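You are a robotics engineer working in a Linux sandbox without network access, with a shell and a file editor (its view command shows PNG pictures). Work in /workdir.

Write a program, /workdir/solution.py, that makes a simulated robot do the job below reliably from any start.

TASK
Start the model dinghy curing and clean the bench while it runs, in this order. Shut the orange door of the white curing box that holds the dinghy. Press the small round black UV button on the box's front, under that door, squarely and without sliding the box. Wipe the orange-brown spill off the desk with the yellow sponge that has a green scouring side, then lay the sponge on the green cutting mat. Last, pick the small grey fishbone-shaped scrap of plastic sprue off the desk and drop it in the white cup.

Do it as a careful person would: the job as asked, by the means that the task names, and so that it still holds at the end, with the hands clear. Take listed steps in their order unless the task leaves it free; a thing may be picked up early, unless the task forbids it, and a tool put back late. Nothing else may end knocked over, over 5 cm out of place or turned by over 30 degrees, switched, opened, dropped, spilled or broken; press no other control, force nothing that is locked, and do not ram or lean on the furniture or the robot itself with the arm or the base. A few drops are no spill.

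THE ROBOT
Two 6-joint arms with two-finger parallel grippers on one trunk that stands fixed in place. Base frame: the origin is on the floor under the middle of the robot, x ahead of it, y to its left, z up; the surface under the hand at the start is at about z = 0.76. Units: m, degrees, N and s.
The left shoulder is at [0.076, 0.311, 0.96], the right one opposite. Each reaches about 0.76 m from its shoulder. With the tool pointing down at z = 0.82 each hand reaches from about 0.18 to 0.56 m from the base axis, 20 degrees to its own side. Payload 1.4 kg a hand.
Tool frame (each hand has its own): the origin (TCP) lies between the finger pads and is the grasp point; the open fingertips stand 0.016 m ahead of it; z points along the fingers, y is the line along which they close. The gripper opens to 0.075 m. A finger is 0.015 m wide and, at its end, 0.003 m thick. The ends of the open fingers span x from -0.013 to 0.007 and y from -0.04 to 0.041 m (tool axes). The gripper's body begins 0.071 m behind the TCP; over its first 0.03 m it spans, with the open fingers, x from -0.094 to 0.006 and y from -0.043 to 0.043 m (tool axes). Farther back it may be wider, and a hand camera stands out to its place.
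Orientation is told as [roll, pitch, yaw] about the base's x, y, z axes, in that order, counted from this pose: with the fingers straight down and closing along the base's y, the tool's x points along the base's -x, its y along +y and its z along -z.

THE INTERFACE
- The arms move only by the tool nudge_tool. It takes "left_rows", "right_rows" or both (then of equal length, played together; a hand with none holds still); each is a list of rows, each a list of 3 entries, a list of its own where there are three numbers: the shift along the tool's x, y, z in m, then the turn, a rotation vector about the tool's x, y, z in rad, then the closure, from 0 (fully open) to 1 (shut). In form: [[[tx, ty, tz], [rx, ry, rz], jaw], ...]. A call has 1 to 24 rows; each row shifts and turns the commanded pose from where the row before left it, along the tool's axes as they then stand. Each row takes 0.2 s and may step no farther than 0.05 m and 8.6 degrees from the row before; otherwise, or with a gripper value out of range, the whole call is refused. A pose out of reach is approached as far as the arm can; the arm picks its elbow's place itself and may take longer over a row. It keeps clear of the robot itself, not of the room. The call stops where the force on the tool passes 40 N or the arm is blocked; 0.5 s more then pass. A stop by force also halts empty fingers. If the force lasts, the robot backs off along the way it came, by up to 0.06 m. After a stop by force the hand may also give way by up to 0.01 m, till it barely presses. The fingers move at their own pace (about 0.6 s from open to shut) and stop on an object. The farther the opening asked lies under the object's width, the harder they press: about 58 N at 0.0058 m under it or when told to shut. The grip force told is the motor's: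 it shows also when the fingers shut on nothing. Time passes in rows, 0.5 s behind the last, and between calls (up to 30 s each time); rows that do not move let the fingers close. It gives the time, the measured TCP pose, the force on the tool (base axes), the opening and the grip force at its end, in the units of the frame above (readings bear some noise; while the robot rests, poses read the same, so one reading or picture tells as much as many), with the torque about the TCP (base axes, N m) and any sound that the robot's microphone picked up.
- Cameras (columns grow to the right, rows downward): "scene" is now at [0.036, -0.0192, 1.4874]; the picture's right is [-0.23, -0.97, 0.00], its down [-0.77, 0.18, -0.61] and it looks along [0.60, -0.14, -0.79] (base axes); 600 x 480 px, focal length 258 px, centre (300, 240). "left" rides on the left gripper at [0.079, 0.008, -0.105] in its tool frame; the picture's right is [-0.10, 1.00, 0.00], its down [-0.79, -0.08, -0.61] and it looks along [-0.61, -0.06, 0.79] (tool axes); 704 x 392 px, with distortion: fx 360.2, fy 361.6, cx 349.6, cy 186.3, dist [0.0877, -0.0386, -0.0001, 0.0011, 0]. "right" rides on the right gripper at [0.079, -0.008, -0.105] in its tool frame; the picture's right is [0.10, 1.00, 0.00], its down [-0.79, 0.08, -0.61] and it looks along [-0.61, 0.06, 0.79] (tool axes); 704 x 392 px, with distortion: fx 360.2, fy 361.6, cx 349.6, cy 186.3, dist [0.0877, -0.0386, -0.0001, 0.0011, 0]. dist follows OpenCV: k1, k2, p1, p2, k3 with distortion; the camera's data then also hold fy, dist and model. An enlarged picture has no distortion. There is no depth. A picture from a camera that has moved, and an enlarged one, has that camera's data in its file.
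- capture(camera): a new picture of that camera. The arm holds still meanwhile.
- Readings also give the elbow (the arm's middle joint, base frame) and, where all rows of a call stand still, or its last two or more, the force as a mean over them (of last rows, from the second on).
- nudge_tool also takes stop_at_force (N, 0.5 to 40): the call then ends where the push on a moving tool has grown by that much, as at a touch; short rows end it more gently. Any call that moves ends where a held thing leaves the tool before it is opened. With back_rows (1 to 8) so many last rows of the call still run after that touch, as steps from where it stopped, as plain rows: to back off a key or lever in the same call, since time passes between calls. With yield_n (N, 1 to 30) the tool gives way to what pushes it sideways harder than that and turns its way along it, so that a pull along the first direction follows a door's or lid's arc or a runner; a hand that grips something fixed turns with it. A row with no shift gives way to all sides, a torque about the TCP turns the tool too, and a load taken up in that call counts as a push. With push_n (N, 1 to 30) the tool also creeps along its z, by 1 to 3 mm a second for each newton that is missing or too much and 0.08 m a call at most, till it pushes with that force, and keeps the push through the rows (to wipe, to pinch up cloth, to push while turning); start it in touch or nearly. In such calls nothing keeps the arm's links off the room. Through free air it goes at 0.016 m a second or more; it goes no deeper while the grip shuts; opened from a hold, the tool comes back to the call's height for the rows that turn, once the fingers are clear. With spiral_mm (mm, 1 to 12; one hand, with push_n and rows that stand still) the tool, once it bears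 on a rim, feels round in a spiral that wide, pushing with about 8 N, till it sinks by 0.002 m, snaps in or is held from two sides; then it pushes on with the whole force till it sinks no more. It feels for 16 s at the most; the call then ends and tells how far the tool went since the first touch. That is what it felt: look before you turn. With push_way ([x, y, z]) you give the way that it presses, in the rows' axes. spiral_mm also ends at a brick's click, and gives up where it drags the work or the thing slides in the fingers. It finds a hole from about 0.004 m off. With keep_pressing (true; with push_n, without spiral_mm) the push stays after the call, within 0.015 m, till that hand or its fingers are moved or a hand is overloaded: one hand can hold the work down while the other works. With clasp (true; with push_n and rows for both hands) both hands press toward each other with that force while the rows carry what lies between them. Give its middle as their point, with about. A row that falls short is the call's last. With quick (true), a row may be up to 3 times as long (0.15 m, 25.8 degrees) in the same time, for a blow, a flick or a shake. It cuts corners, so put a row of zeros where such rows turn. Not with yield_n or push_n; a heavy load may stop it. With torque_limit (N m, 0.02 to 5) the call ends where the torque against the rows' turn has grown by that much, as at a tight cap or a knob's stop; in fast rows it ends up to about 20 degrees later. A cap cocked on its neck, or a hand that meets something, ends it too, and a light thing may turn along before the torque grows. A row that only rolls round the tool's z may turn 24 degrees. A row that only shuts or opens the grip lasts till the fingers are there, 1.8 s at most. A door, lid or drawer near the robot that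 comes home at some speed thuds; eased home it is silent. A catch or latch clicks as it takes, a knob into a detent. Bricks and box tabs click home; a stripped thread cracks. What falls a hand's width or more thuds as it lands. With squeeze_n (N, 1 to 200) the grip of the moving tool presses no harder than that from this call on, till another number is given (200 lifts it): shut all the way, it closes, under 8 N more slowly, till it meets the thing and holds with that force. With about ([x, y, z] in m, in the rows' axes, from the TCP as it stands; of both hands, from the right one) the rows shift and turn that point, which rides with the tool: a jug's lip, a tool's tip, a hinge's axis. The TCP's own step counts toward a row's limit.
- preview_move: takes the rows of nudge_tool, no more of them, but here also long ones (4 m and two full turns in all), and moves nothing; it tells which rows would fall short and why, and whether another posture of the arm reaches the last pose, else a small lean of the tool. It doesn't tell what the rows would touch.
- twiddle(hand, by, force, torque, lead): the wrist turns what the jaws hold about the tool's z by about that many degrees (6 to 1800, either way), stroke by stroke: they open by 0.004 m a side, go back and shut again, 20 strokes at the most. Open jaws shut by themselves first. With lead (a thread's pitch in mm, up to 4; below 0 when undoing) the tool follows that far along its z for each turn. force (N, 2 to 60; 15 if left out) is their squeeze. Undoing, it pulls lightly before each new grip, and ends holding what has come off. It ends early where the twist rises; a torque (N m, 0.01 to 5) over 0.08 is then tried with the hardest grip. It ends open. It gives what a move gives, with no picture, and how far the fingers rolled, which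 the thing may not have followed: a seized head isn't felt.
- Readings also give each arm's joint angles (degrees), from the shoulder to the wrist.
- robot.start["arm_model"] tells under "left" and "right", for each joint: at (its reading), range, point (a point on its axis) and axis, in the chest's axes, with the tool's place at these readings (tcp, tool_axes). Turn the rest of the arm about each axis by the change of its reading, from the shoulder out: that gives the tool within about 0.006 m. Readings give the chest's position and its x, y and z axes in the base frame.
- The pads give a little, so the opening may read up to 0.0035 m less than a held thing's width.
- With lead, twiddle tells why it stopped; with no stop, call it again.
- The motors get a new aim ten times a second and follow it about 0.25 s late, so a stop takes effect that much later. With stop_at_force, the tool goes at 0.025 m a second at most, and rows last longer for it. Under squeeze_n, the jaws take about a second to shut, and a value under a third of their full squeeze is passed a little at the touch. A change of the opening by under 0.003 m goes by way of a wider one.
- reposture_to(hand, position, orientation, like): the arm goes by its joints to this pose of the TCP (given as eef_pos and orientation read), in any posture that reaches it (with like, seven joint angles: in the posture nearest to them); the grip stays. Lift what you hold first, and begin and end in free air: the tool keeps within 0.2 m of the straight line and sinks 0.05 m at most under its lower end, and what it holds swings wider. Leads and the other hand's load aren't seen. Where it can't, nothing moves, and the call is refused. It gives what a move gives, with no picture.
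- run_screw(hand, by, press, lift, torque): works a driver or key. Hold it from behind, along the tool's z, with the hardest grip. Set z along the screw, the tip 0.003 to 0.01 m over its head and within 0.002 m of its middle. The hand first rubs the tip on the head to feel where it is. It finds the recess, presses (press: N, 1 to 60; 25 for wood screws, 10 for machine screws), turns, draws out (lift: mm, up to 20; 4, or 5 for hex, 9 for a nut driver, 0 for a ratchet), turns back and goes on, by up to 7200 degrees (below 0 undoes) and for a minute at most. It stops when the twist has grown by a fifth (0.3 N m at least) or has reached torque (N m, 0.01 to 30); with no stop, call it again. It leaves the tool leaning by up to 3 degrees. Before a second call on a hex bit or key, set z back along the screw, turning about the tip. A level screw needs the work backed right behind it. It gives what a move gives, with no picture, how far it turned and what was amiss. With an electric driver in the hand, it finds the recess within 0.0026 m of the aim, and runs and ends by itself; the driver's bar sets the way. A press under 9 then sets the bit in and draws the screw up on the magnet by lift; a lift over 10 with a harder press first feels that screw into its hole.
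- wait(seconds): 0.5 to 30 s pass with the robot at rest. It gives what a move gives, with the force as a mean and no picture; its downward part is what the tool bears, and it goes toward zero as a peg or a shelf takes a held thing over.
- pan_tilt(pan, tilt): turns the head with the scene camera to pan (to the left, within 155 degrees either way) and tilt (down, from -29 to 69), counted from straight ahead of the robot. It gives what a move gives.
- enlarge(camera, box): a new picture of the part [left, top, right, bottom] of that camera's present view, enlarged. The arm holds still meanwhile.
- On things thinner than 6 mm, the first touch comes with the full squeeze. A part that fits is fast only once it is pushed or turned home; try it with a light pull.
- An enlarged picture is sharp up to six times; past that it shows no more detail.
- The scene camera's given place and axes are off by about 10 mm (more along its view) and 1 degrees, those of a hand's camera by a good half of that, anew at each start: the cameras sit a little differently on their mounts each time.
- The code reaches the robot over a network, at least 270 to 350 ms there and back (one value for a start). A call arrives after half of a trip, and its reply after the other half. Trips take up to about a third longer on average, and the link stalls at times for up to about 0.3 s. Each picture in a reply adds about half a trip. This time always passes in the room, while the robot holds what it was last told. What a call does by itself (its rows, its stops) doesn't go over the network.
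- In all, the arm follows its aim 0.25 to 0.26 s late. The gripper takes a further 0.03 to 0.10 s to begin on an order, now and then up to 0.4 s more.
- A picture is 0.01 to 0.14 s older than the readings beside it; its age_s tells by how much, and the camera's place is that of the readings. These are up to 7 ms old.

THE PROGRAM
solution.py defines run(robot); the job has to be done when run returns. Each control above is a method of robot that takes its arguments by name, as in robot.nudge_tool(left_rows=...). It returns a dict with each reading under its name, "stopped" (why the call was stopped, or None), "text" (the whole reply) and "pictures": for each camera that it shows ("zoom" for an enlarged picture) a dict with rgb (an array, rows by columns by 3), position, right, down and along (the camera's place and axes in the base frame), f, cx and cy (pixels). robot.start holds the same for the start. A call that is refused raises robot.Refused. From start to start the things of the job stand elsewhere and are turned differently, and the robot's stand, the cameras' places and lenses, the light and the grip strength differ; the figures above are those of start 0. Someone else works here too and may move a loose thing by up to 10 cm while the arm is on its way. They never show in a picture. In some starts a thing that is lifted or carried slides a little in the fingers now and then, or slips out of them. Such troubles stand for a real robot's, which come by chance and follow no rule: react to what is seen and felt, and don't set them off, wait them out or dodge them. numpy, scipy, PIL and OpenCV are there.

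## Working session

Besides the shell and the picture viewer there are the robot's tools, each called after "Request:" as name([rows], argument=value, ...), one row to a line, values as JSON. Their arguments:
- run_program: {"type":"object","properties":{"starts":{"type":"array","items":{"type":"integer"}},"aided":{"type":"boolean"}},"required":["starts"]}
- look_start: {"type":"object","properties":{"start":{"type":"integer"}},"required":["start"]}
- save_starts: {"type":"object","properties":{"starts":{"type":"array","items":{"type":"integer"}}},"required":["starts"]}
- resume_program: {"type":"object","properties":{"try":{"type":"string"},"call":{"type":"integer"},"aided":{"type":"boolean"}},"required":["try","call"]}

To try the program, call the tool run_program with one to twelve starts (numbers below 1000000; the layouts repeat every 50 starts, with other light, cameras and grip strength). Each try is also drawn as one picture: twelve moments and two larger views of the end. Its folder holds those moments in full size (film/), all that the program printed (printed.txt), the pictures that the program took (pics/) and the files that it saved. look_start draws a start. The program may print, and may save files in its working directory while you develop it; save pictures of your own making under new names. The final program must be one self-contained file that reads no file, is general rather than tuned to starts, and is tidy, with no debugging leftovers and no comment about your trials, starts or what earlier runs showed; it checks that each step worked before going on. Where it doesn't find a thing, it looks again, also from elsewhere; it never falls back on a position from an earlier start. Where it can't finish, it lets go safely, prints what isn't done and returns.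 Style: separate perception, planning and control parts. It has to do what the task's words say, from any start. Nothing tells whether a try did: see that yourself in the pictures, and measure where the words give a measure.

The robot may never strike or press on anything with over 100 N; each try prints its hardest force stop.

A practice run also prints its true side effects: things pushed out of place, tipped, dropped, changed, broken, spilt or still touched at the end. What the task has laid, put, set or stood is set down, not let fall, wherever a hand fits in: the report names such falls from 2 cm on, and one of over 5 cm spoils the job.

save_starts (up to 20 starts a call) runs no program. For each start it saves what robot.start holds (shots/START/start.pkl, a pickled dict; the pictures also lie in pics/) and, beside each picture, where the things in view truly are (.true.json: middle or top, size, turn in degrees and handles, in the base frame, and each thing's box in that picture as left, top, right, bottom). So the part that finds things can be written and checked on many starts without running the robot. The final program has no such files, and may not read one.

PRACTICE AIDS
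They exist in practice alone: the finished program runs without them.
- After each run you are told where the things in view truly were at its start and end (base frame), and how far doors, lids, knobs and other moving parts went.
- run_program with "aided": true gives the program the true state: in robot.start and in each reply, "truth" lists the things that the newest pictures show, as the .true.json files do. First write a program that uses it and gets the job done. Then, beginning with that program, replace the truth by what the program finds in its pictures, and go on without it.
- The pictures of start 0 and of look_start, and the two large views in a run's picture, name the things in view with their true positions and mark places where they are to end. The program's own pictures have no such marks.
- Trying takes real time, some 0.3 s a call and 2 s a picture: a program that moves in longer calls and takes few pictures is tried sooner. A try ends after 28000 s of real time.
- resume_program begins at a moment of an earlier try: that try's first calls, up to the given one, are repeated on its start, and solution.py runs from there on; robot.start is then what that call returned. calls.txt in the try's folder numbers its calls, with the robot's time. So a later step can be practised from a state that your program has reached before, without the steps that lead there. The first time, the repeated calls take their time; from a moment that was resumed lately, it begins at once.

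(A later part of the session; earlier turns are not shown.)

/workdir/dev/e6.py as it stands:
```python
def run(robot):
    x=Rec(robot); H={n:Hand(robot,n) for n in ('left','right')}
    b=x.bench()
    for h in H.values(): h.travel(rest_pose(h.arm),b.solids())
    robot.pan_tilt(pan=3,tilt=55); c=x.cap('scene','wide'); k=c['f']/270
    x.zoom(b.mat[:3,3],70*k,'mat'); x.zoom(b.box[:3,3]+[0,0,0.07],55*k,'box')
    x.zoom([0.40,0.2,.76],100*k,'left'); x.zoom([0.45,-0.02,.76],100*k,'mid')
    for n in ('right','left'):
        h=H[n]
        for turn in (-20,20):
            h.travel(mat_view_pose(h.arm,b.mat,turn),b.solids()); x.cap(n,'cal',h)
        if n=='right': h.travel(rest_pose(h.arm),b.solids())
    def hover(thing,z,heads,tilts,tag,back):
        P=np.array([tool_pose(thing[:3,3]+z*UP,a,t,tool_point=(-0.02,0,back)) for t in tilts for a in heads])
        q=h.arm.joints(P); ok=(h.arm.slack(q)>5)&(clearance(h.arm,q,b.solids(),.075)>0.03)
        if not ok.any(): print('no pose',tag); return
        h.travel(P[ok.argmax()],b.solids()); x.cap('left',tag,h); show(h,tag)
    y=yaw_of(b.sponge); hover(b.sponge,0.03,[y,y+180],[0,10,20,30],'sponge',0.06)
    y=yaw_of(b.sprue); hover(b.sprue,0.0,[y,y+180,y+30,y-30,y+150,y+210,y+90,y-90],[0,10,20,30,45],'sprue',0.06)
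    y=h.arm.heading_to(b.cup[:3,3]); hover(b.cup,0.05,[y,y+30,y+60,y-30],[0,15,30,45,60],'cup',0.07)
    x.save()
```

View /workdir/dev/h2.png

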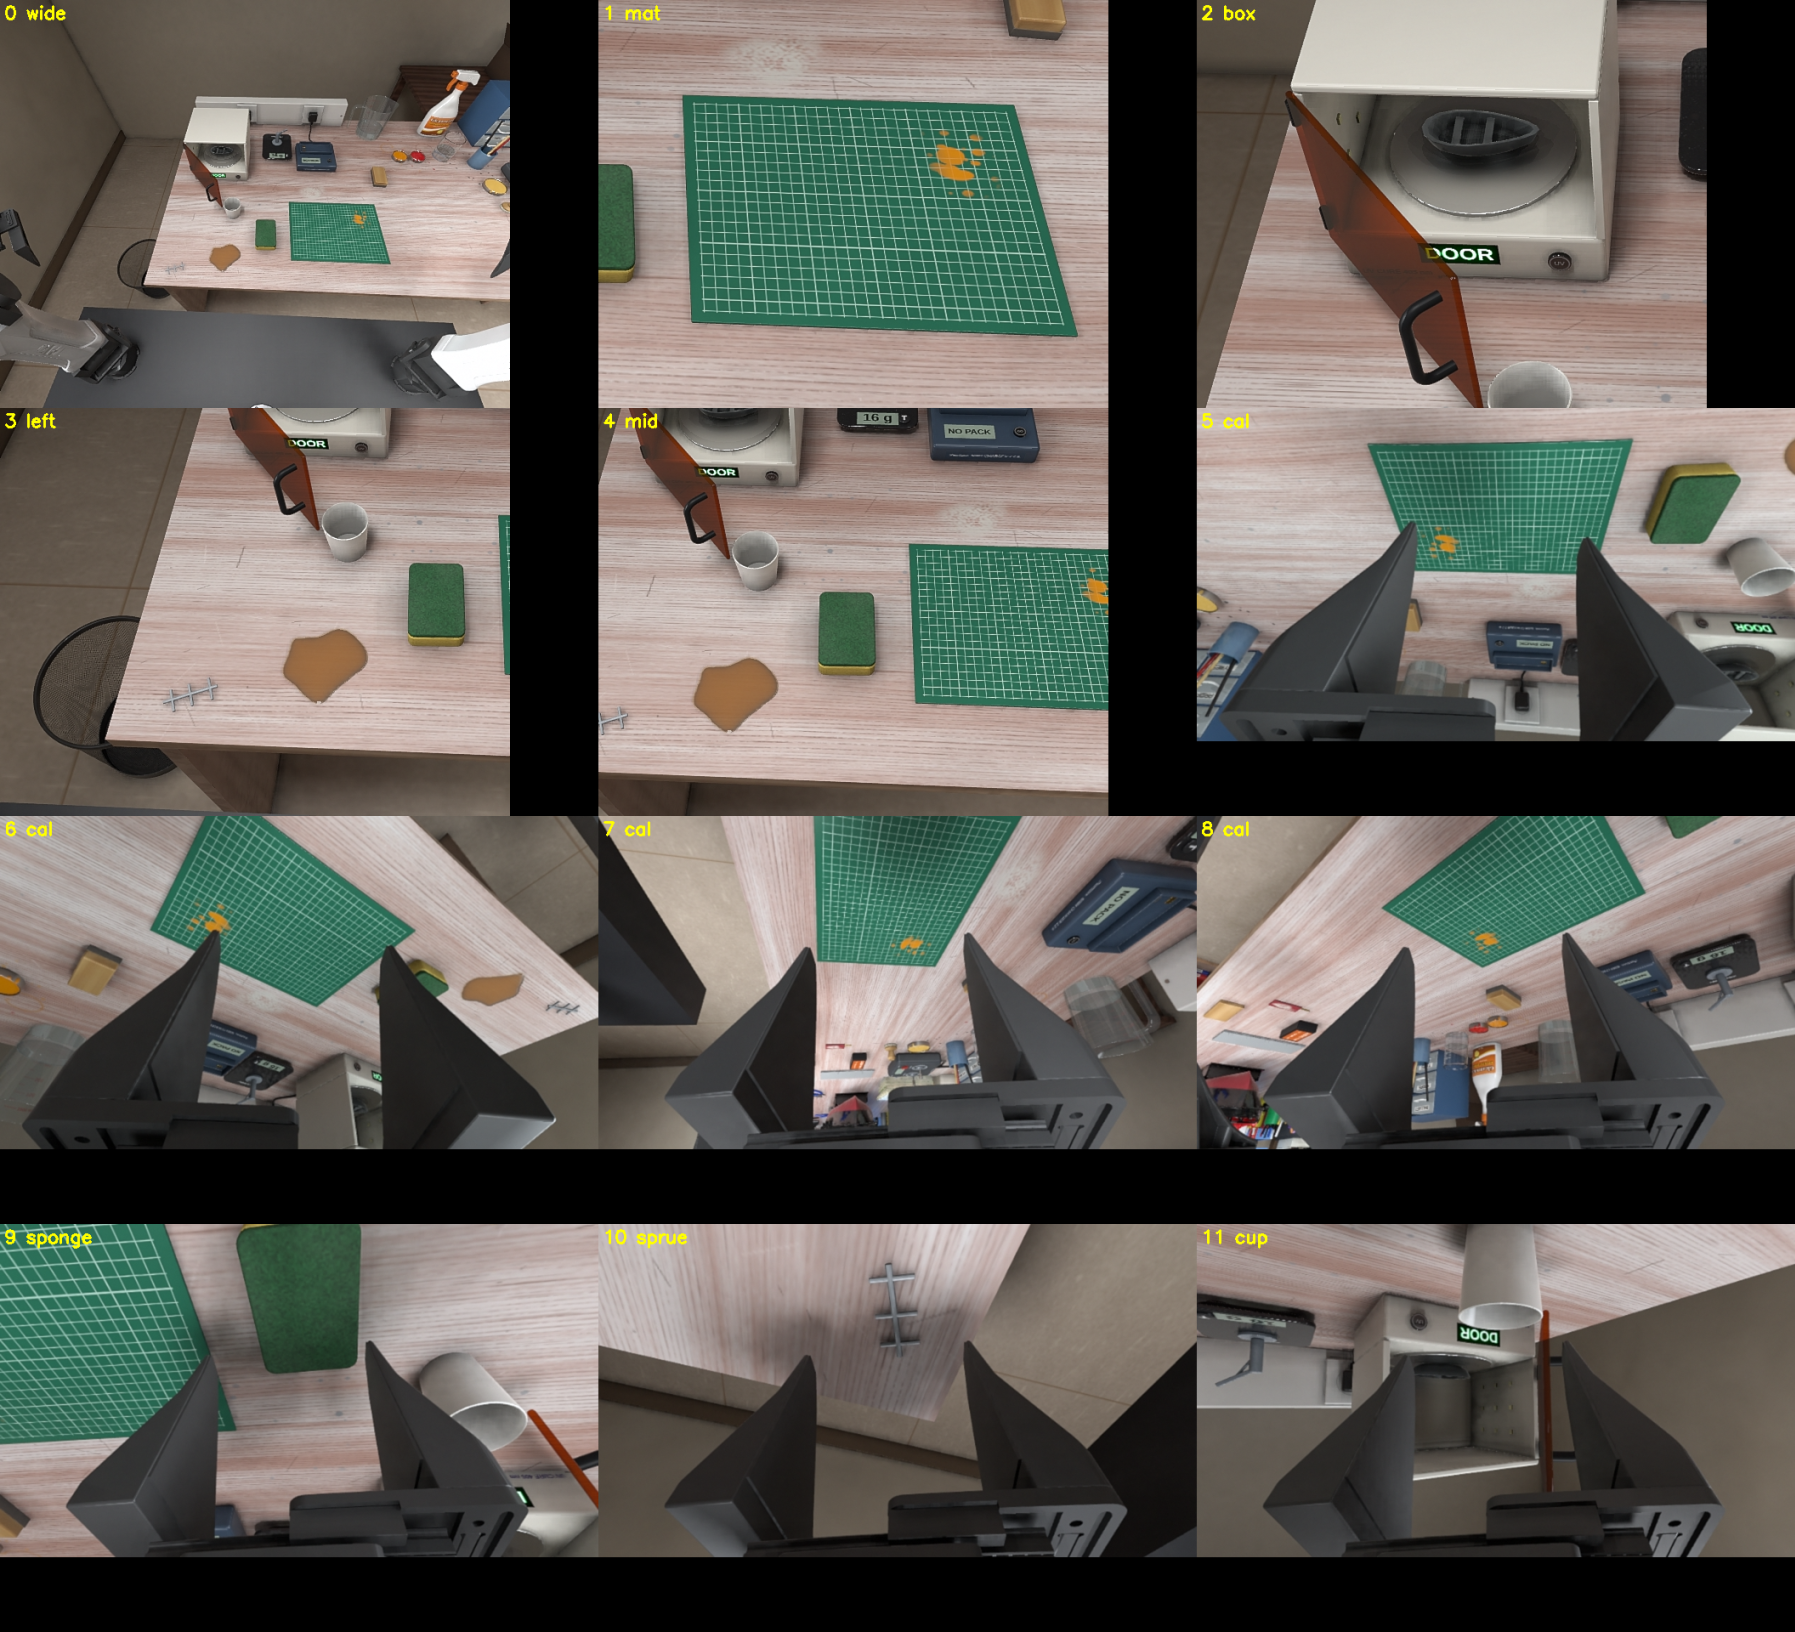

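View /workdir/dev/h.png

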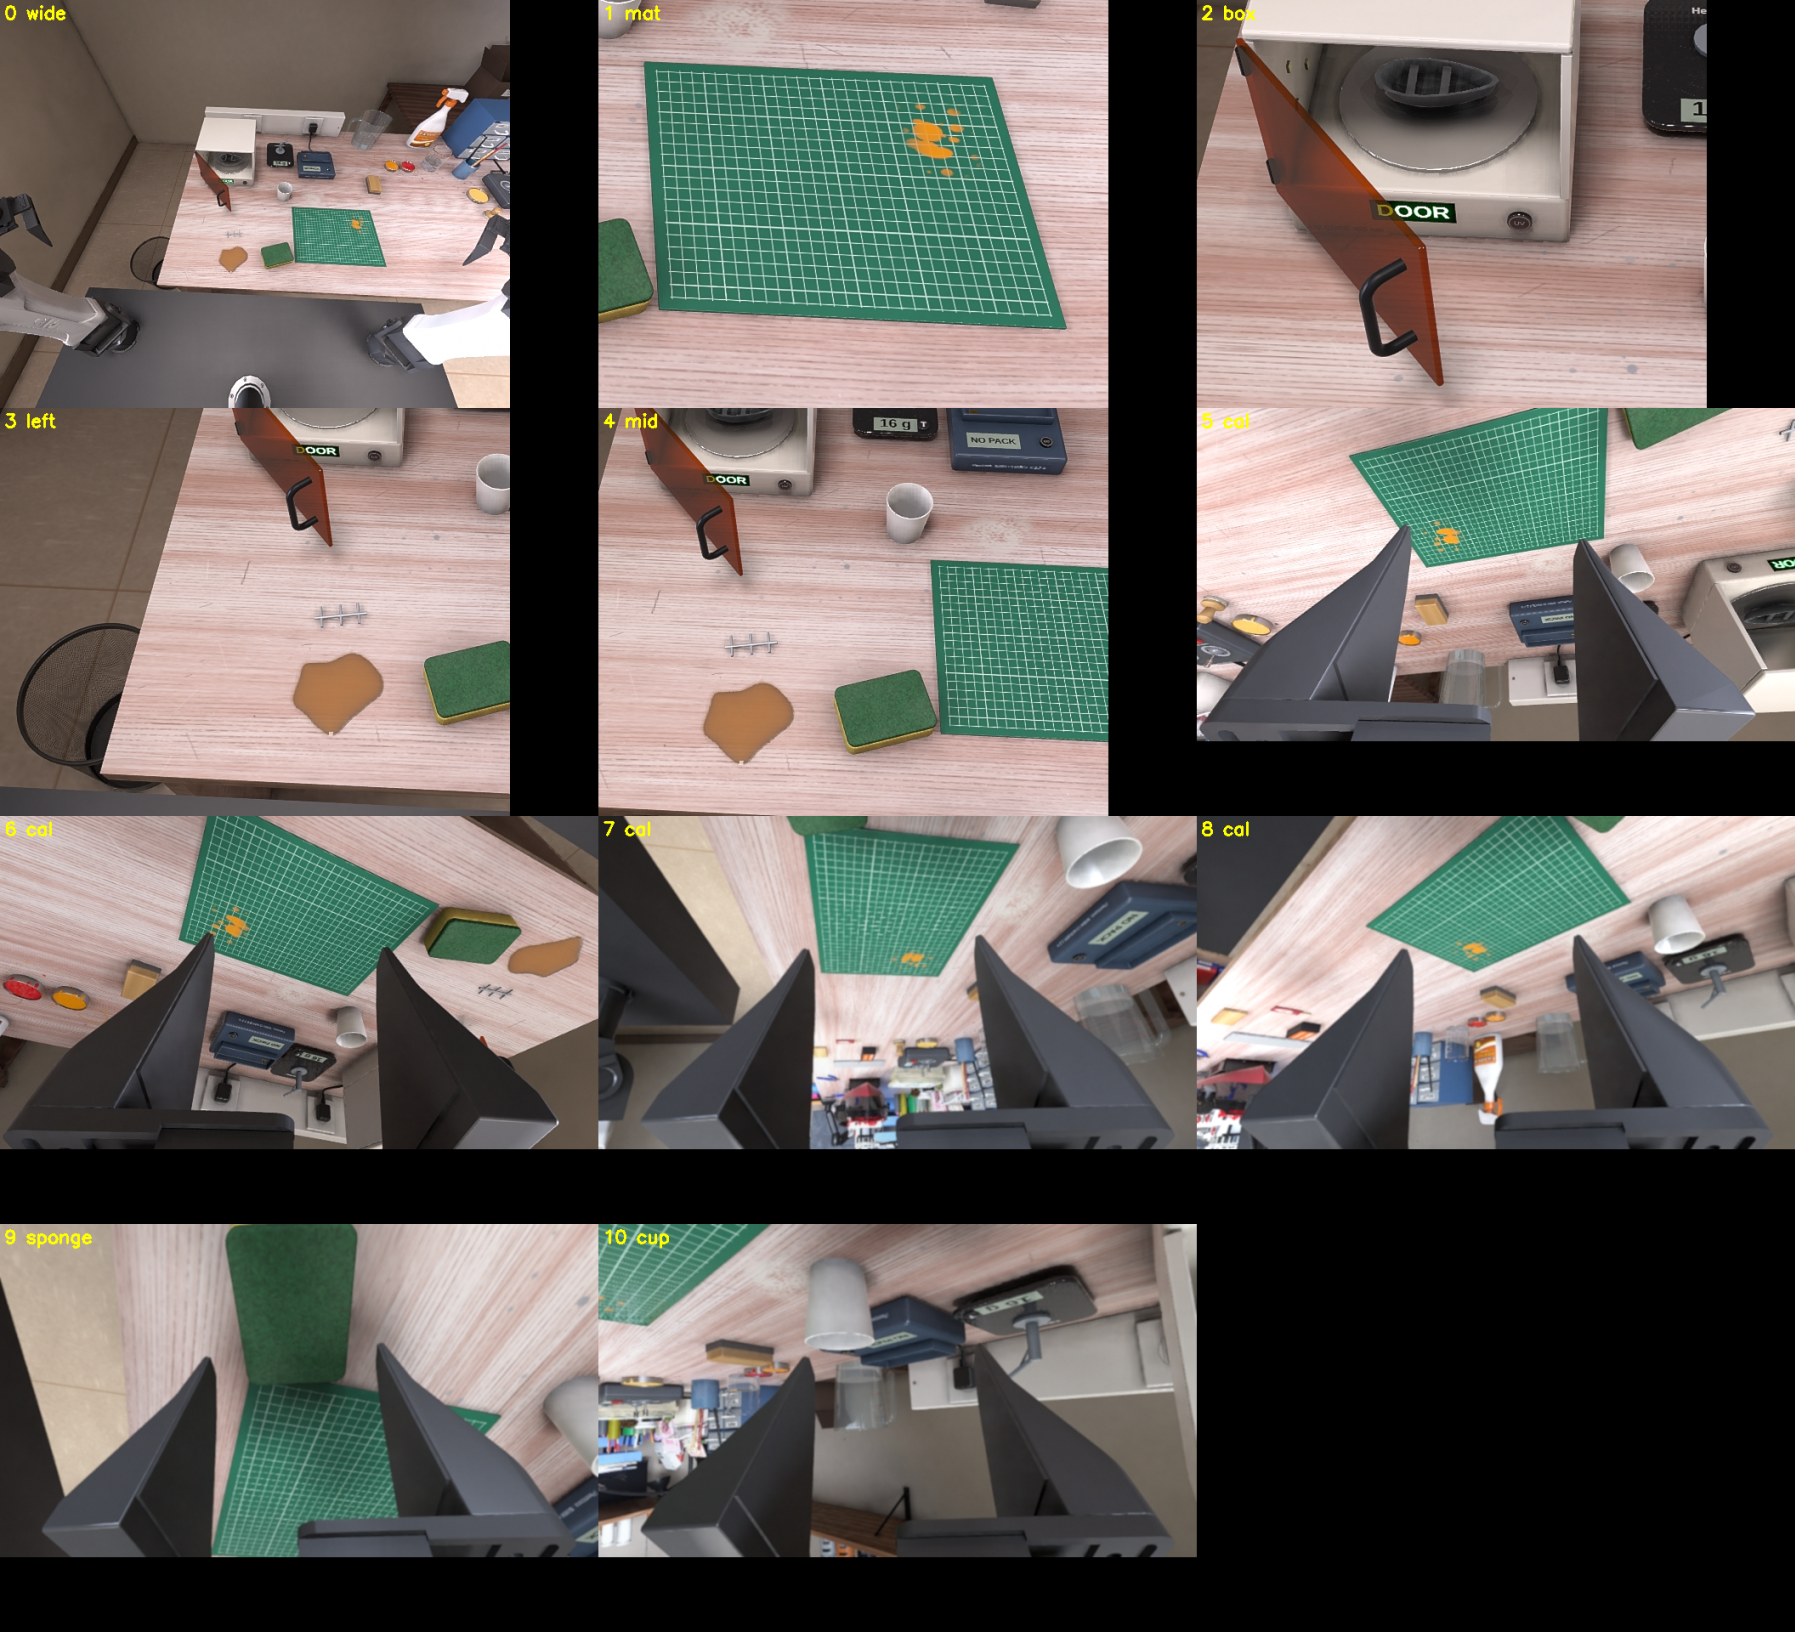

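```bash
cd /workdir; sed -i 's/tool_point=(-0.125, 0.0, 0.29)/tool_point=(-0.155, 0.0, 0.29)/' src/c_plan.py
python3 - <<'E'
s=open('dev/e6.py').read()
s=s.replace("tool_point=(0,0,back)) for t in tilts for a in heads])","tool_point=(-0.02,0,back)) for t in tilts for a in heads])")
s=s.replace("hover(b.sprue,0.0,[y,y+180],[0,10,20,30],'sprue',0.06)","hover(b.sprue,0.0,[y,y+180,y+30,y-30,y+150,y+210,y+90,y-90],[0,10,20,30,45],'sprue',0.06)")
open('dev/e6.py','w').write(s)
E
cat src/a_head.py src/c_plan.py src/d_ctrl.py dev/xlog.py dev/e6.py > solution.py; cat dev/tips.py dev/matfit.py
```

```text
def find_tips(rgb):
    im=cv2.GaussianBlur(rgb.astype(np.float32),(0,0),0.7)
    back=im[...,1]+1.5*np.clip(im[...,1]-im[...,0],0,None)+np.clip(im[...,0]-im[...,2]-15,0,None)
    out=[]
    for l,r in ((190,340),(370,520)):
        w=back[90:230,l:r]
        thr=(np.percentile(w[100:],10)+np.percentile(w[:40],40))/2
        thr=max(thr,0.62*np.percentile(w[:40],40))
        m=cv2.morphologyEx((w<thr).astype(np.uint8),cv2.MORPH_OPEN,np.ones((3,3),np.uint8))
        n,lab,st,_=cv2.connectedComponentsWithStats(m)
        k=[i for i in range(1,n) if st[i,1]+st[i,3]==w.shape[0]]
        if not k: return None
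        i=max(k,key=lambda i:st[i,4]); top=st[i,1]
        ys,xs=np.nonzero((lab==i)[:top+6])
        out.append((l+xs.mean()+.5,90+top+6-len(xs)/8.))
    return np.array(out)
def norm_rays(c,uv):
    K=np.array([[c['f'],0,c['cx']],[0,c.get('fy',c['f']),c['cy']],[0,0,1]])
    n=cv2.undistortPoints(np.asarray(uv,float).reshape(-1,1,2),K,np.array(c.get('dist',np.zeros(5)),float)).reshape(-1,2)
    d=np.c_[n,np.ones(len(n))]@np.array([c['right'],c['down'],c['along']])
    return d/np.linalg.norm(d,axis=1,keepdims=True)
import numpy as np,cv2
from scipy.optimize import least_squares
from scipy.ndimage import map_coordinates
from scipy.spatial.transform import Rotation as Rot
def camR(c): return np.array([c['right'],c['down'],c['along']]).T
def projd(c,P,R=None,t=None):
    R=camR(c) if R is None else R; t=c['position'] if t is None else t
    d=(P-t)@R; x=d[...,0]/d[...,2]; y=d[...,1]/d[...,2]
    if 'dist' in c:
        k1,k2,p1,p2,k3=c['dist']; r2=x*x+y*y; k=1+k1*r2+k2*r2*r2
        x,y=x*k+2*p1*x*y+p2*(r2+2*x*x),y*k+p1*(r2+2*y*y)+2*p2*x*y
    return np.stack([c['cx']+c['f']*x,c['cy']+c.get('fy',c['f'])*y],-1)
def ortho(c,x0,x1,y0,y1,z,res,R=None,t=None,img=None):
    xs=np.arange(x1,x0,-res);ys=np.arange(y1,y0,-res)
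    P=np.stack(np.broadcast_arrays(xs[:,None],ys[None,:],z),-1)
    uv=projd(c,P,R,t).astype(np.float32)-0.5*0
    return cv2.remap(c['rgb'] if img is None else img,uv[...,0],uv[...,1],cv2.INTER_LINEAR)
def backp(c,uv,z,R,t):
    K=np.array([[c['f'],0,c['cx']],[0,c.get('fy',c['f']),c['cy']],[0,0,1]])
    n=cv2.undistortPoints(np.asarray(uv,float).reshape(-1,1,2),K,np.array(c.get('dist',np.zeros(5)),float)).reshape(-1,2)
    d=np.c_[n,np.ones(len(n))]@R.T
    return t+d*((z-t[2])/d[:,2])[:,None]
def matfit(c,M,dbg=False):
    R,t=camR(c),np.array(c['position'],float)
    rgb=c['rgb'].astype(np.float32); H,W=rgb.shape[:2]
    green=cv2.GaussianBlur((rgb[...,1]-rgb[...,0])/(rgb.sum(-1)+30),(0,0),1.0)
    lum=rgb[...,0]
    def samp(img,P):
        uv=projd(c,P,R,t)-0.5
        d=(P-t)@R
        v=map_coordinates(img,[uv[...,1],uv[...,0]],order=1,cval=np.nan)
        v[(d[...,2]<0.01)|(np.hypot(d[...,0],d[...,1])>1.3*d[...,2])]=np.nan
        return v
    def solve(obs,ax,val,sc):
        nonlocal R,t
        uv=projd(c,obs,R,t); Rr,tr=camR(c),np.array(c['position'])
        def f(x):
            Q=backp(c,uv,M[2],Rot.from_rotvec(x[:3]).as_matrix()@Rr,tr+x[3:])
            return np.r_[(Q[np.arange(len(Q)),ax]-val)/sc,x[:3]/0.1,x[3:]/0.03]
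        x0=np.r_[Rot.from_matrix(R@Rr.T).as_rotvec(),t-tr]
        s=least_squares(lambda x:f(x+x0),np.zeros(6),loss='soft_l1',x_scale=0.01); s.x+=x0
        R=Rot.from_rotvec(s.x[:3]).as_matrix()@Rr;t=tr+s.x[3:]
        return np.median(abs(s.fun[:-6]))*sc
    half=[.11,.15]
    for rng in (0.03,0.008):
        obs=[];ax=[];val=[]
        s=np.arange(-rng,rng,0.0005)
        for a in (0,1):
            for sg in (-1,1):
                for w in np.arange(-half[1-a]+.02,half[1-a]-.019,0.005):
                    P=np.tile(M,(len(s),1));P[:,a]+=sg*(half[a]+s);P[:,1-a]+=w
                    g=samp(green,P); l=samp(lum,P)
                    d=g[:-6]-g[6:]; d=np.where((g[6:]<0.01)&(l[6:]>90),d,0); d=np.nan_to_num(d)
                    if d.max()>0.12: obs.append(P[d.argmax()+3]);ax.append(a);val.append(M[a]+sg*half[a])
        if len(obs)<10: return None
        solve(np.array(obs),np.array(ax),np.array(val),0.001)
    for rng,lim in ((0.004,0.04),(0.004,0.08),(0.003,1),(0.002,1)):
        obs=[];ax=[];val=[]
        s=np.arange(-rng,rng+1e-6,0.00025)
        for a in (0,1):
            for u in np.arange(-half[a]+.02,half[a]-.019,0.01):
                for w in np.arange(-half[1-a]+.015,half[1-a]-.014,0.02):
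                    if min(half[a]-abs(u),half[1-a]-abs(w))>lim: continue
                    P=np.tile(M,(len(s),1));P[:,a]+=u+s;P[:,1-a]+=w
                    l=samp(lum,P); g=samp(green,P)
                    if np.isnan(l).any() or g.min()<0.04 or l.max()-l.min()<25: continue
                    ww=np.clip(l-(l.max()+l.min())/2,0,None)
                    obs.append((P*ww[:,None]).sum(0)/ww.sum());ax.append(a);val.append(M[a]+u)
        if len(obs)<20: return None
        e=solve(np.array(obs),np.array(ax),np.array(val),0.0003)
    return R,t,e,len(obs),projd(c,np.array(obs),R,t),np.array(ax),np.array(val)
```

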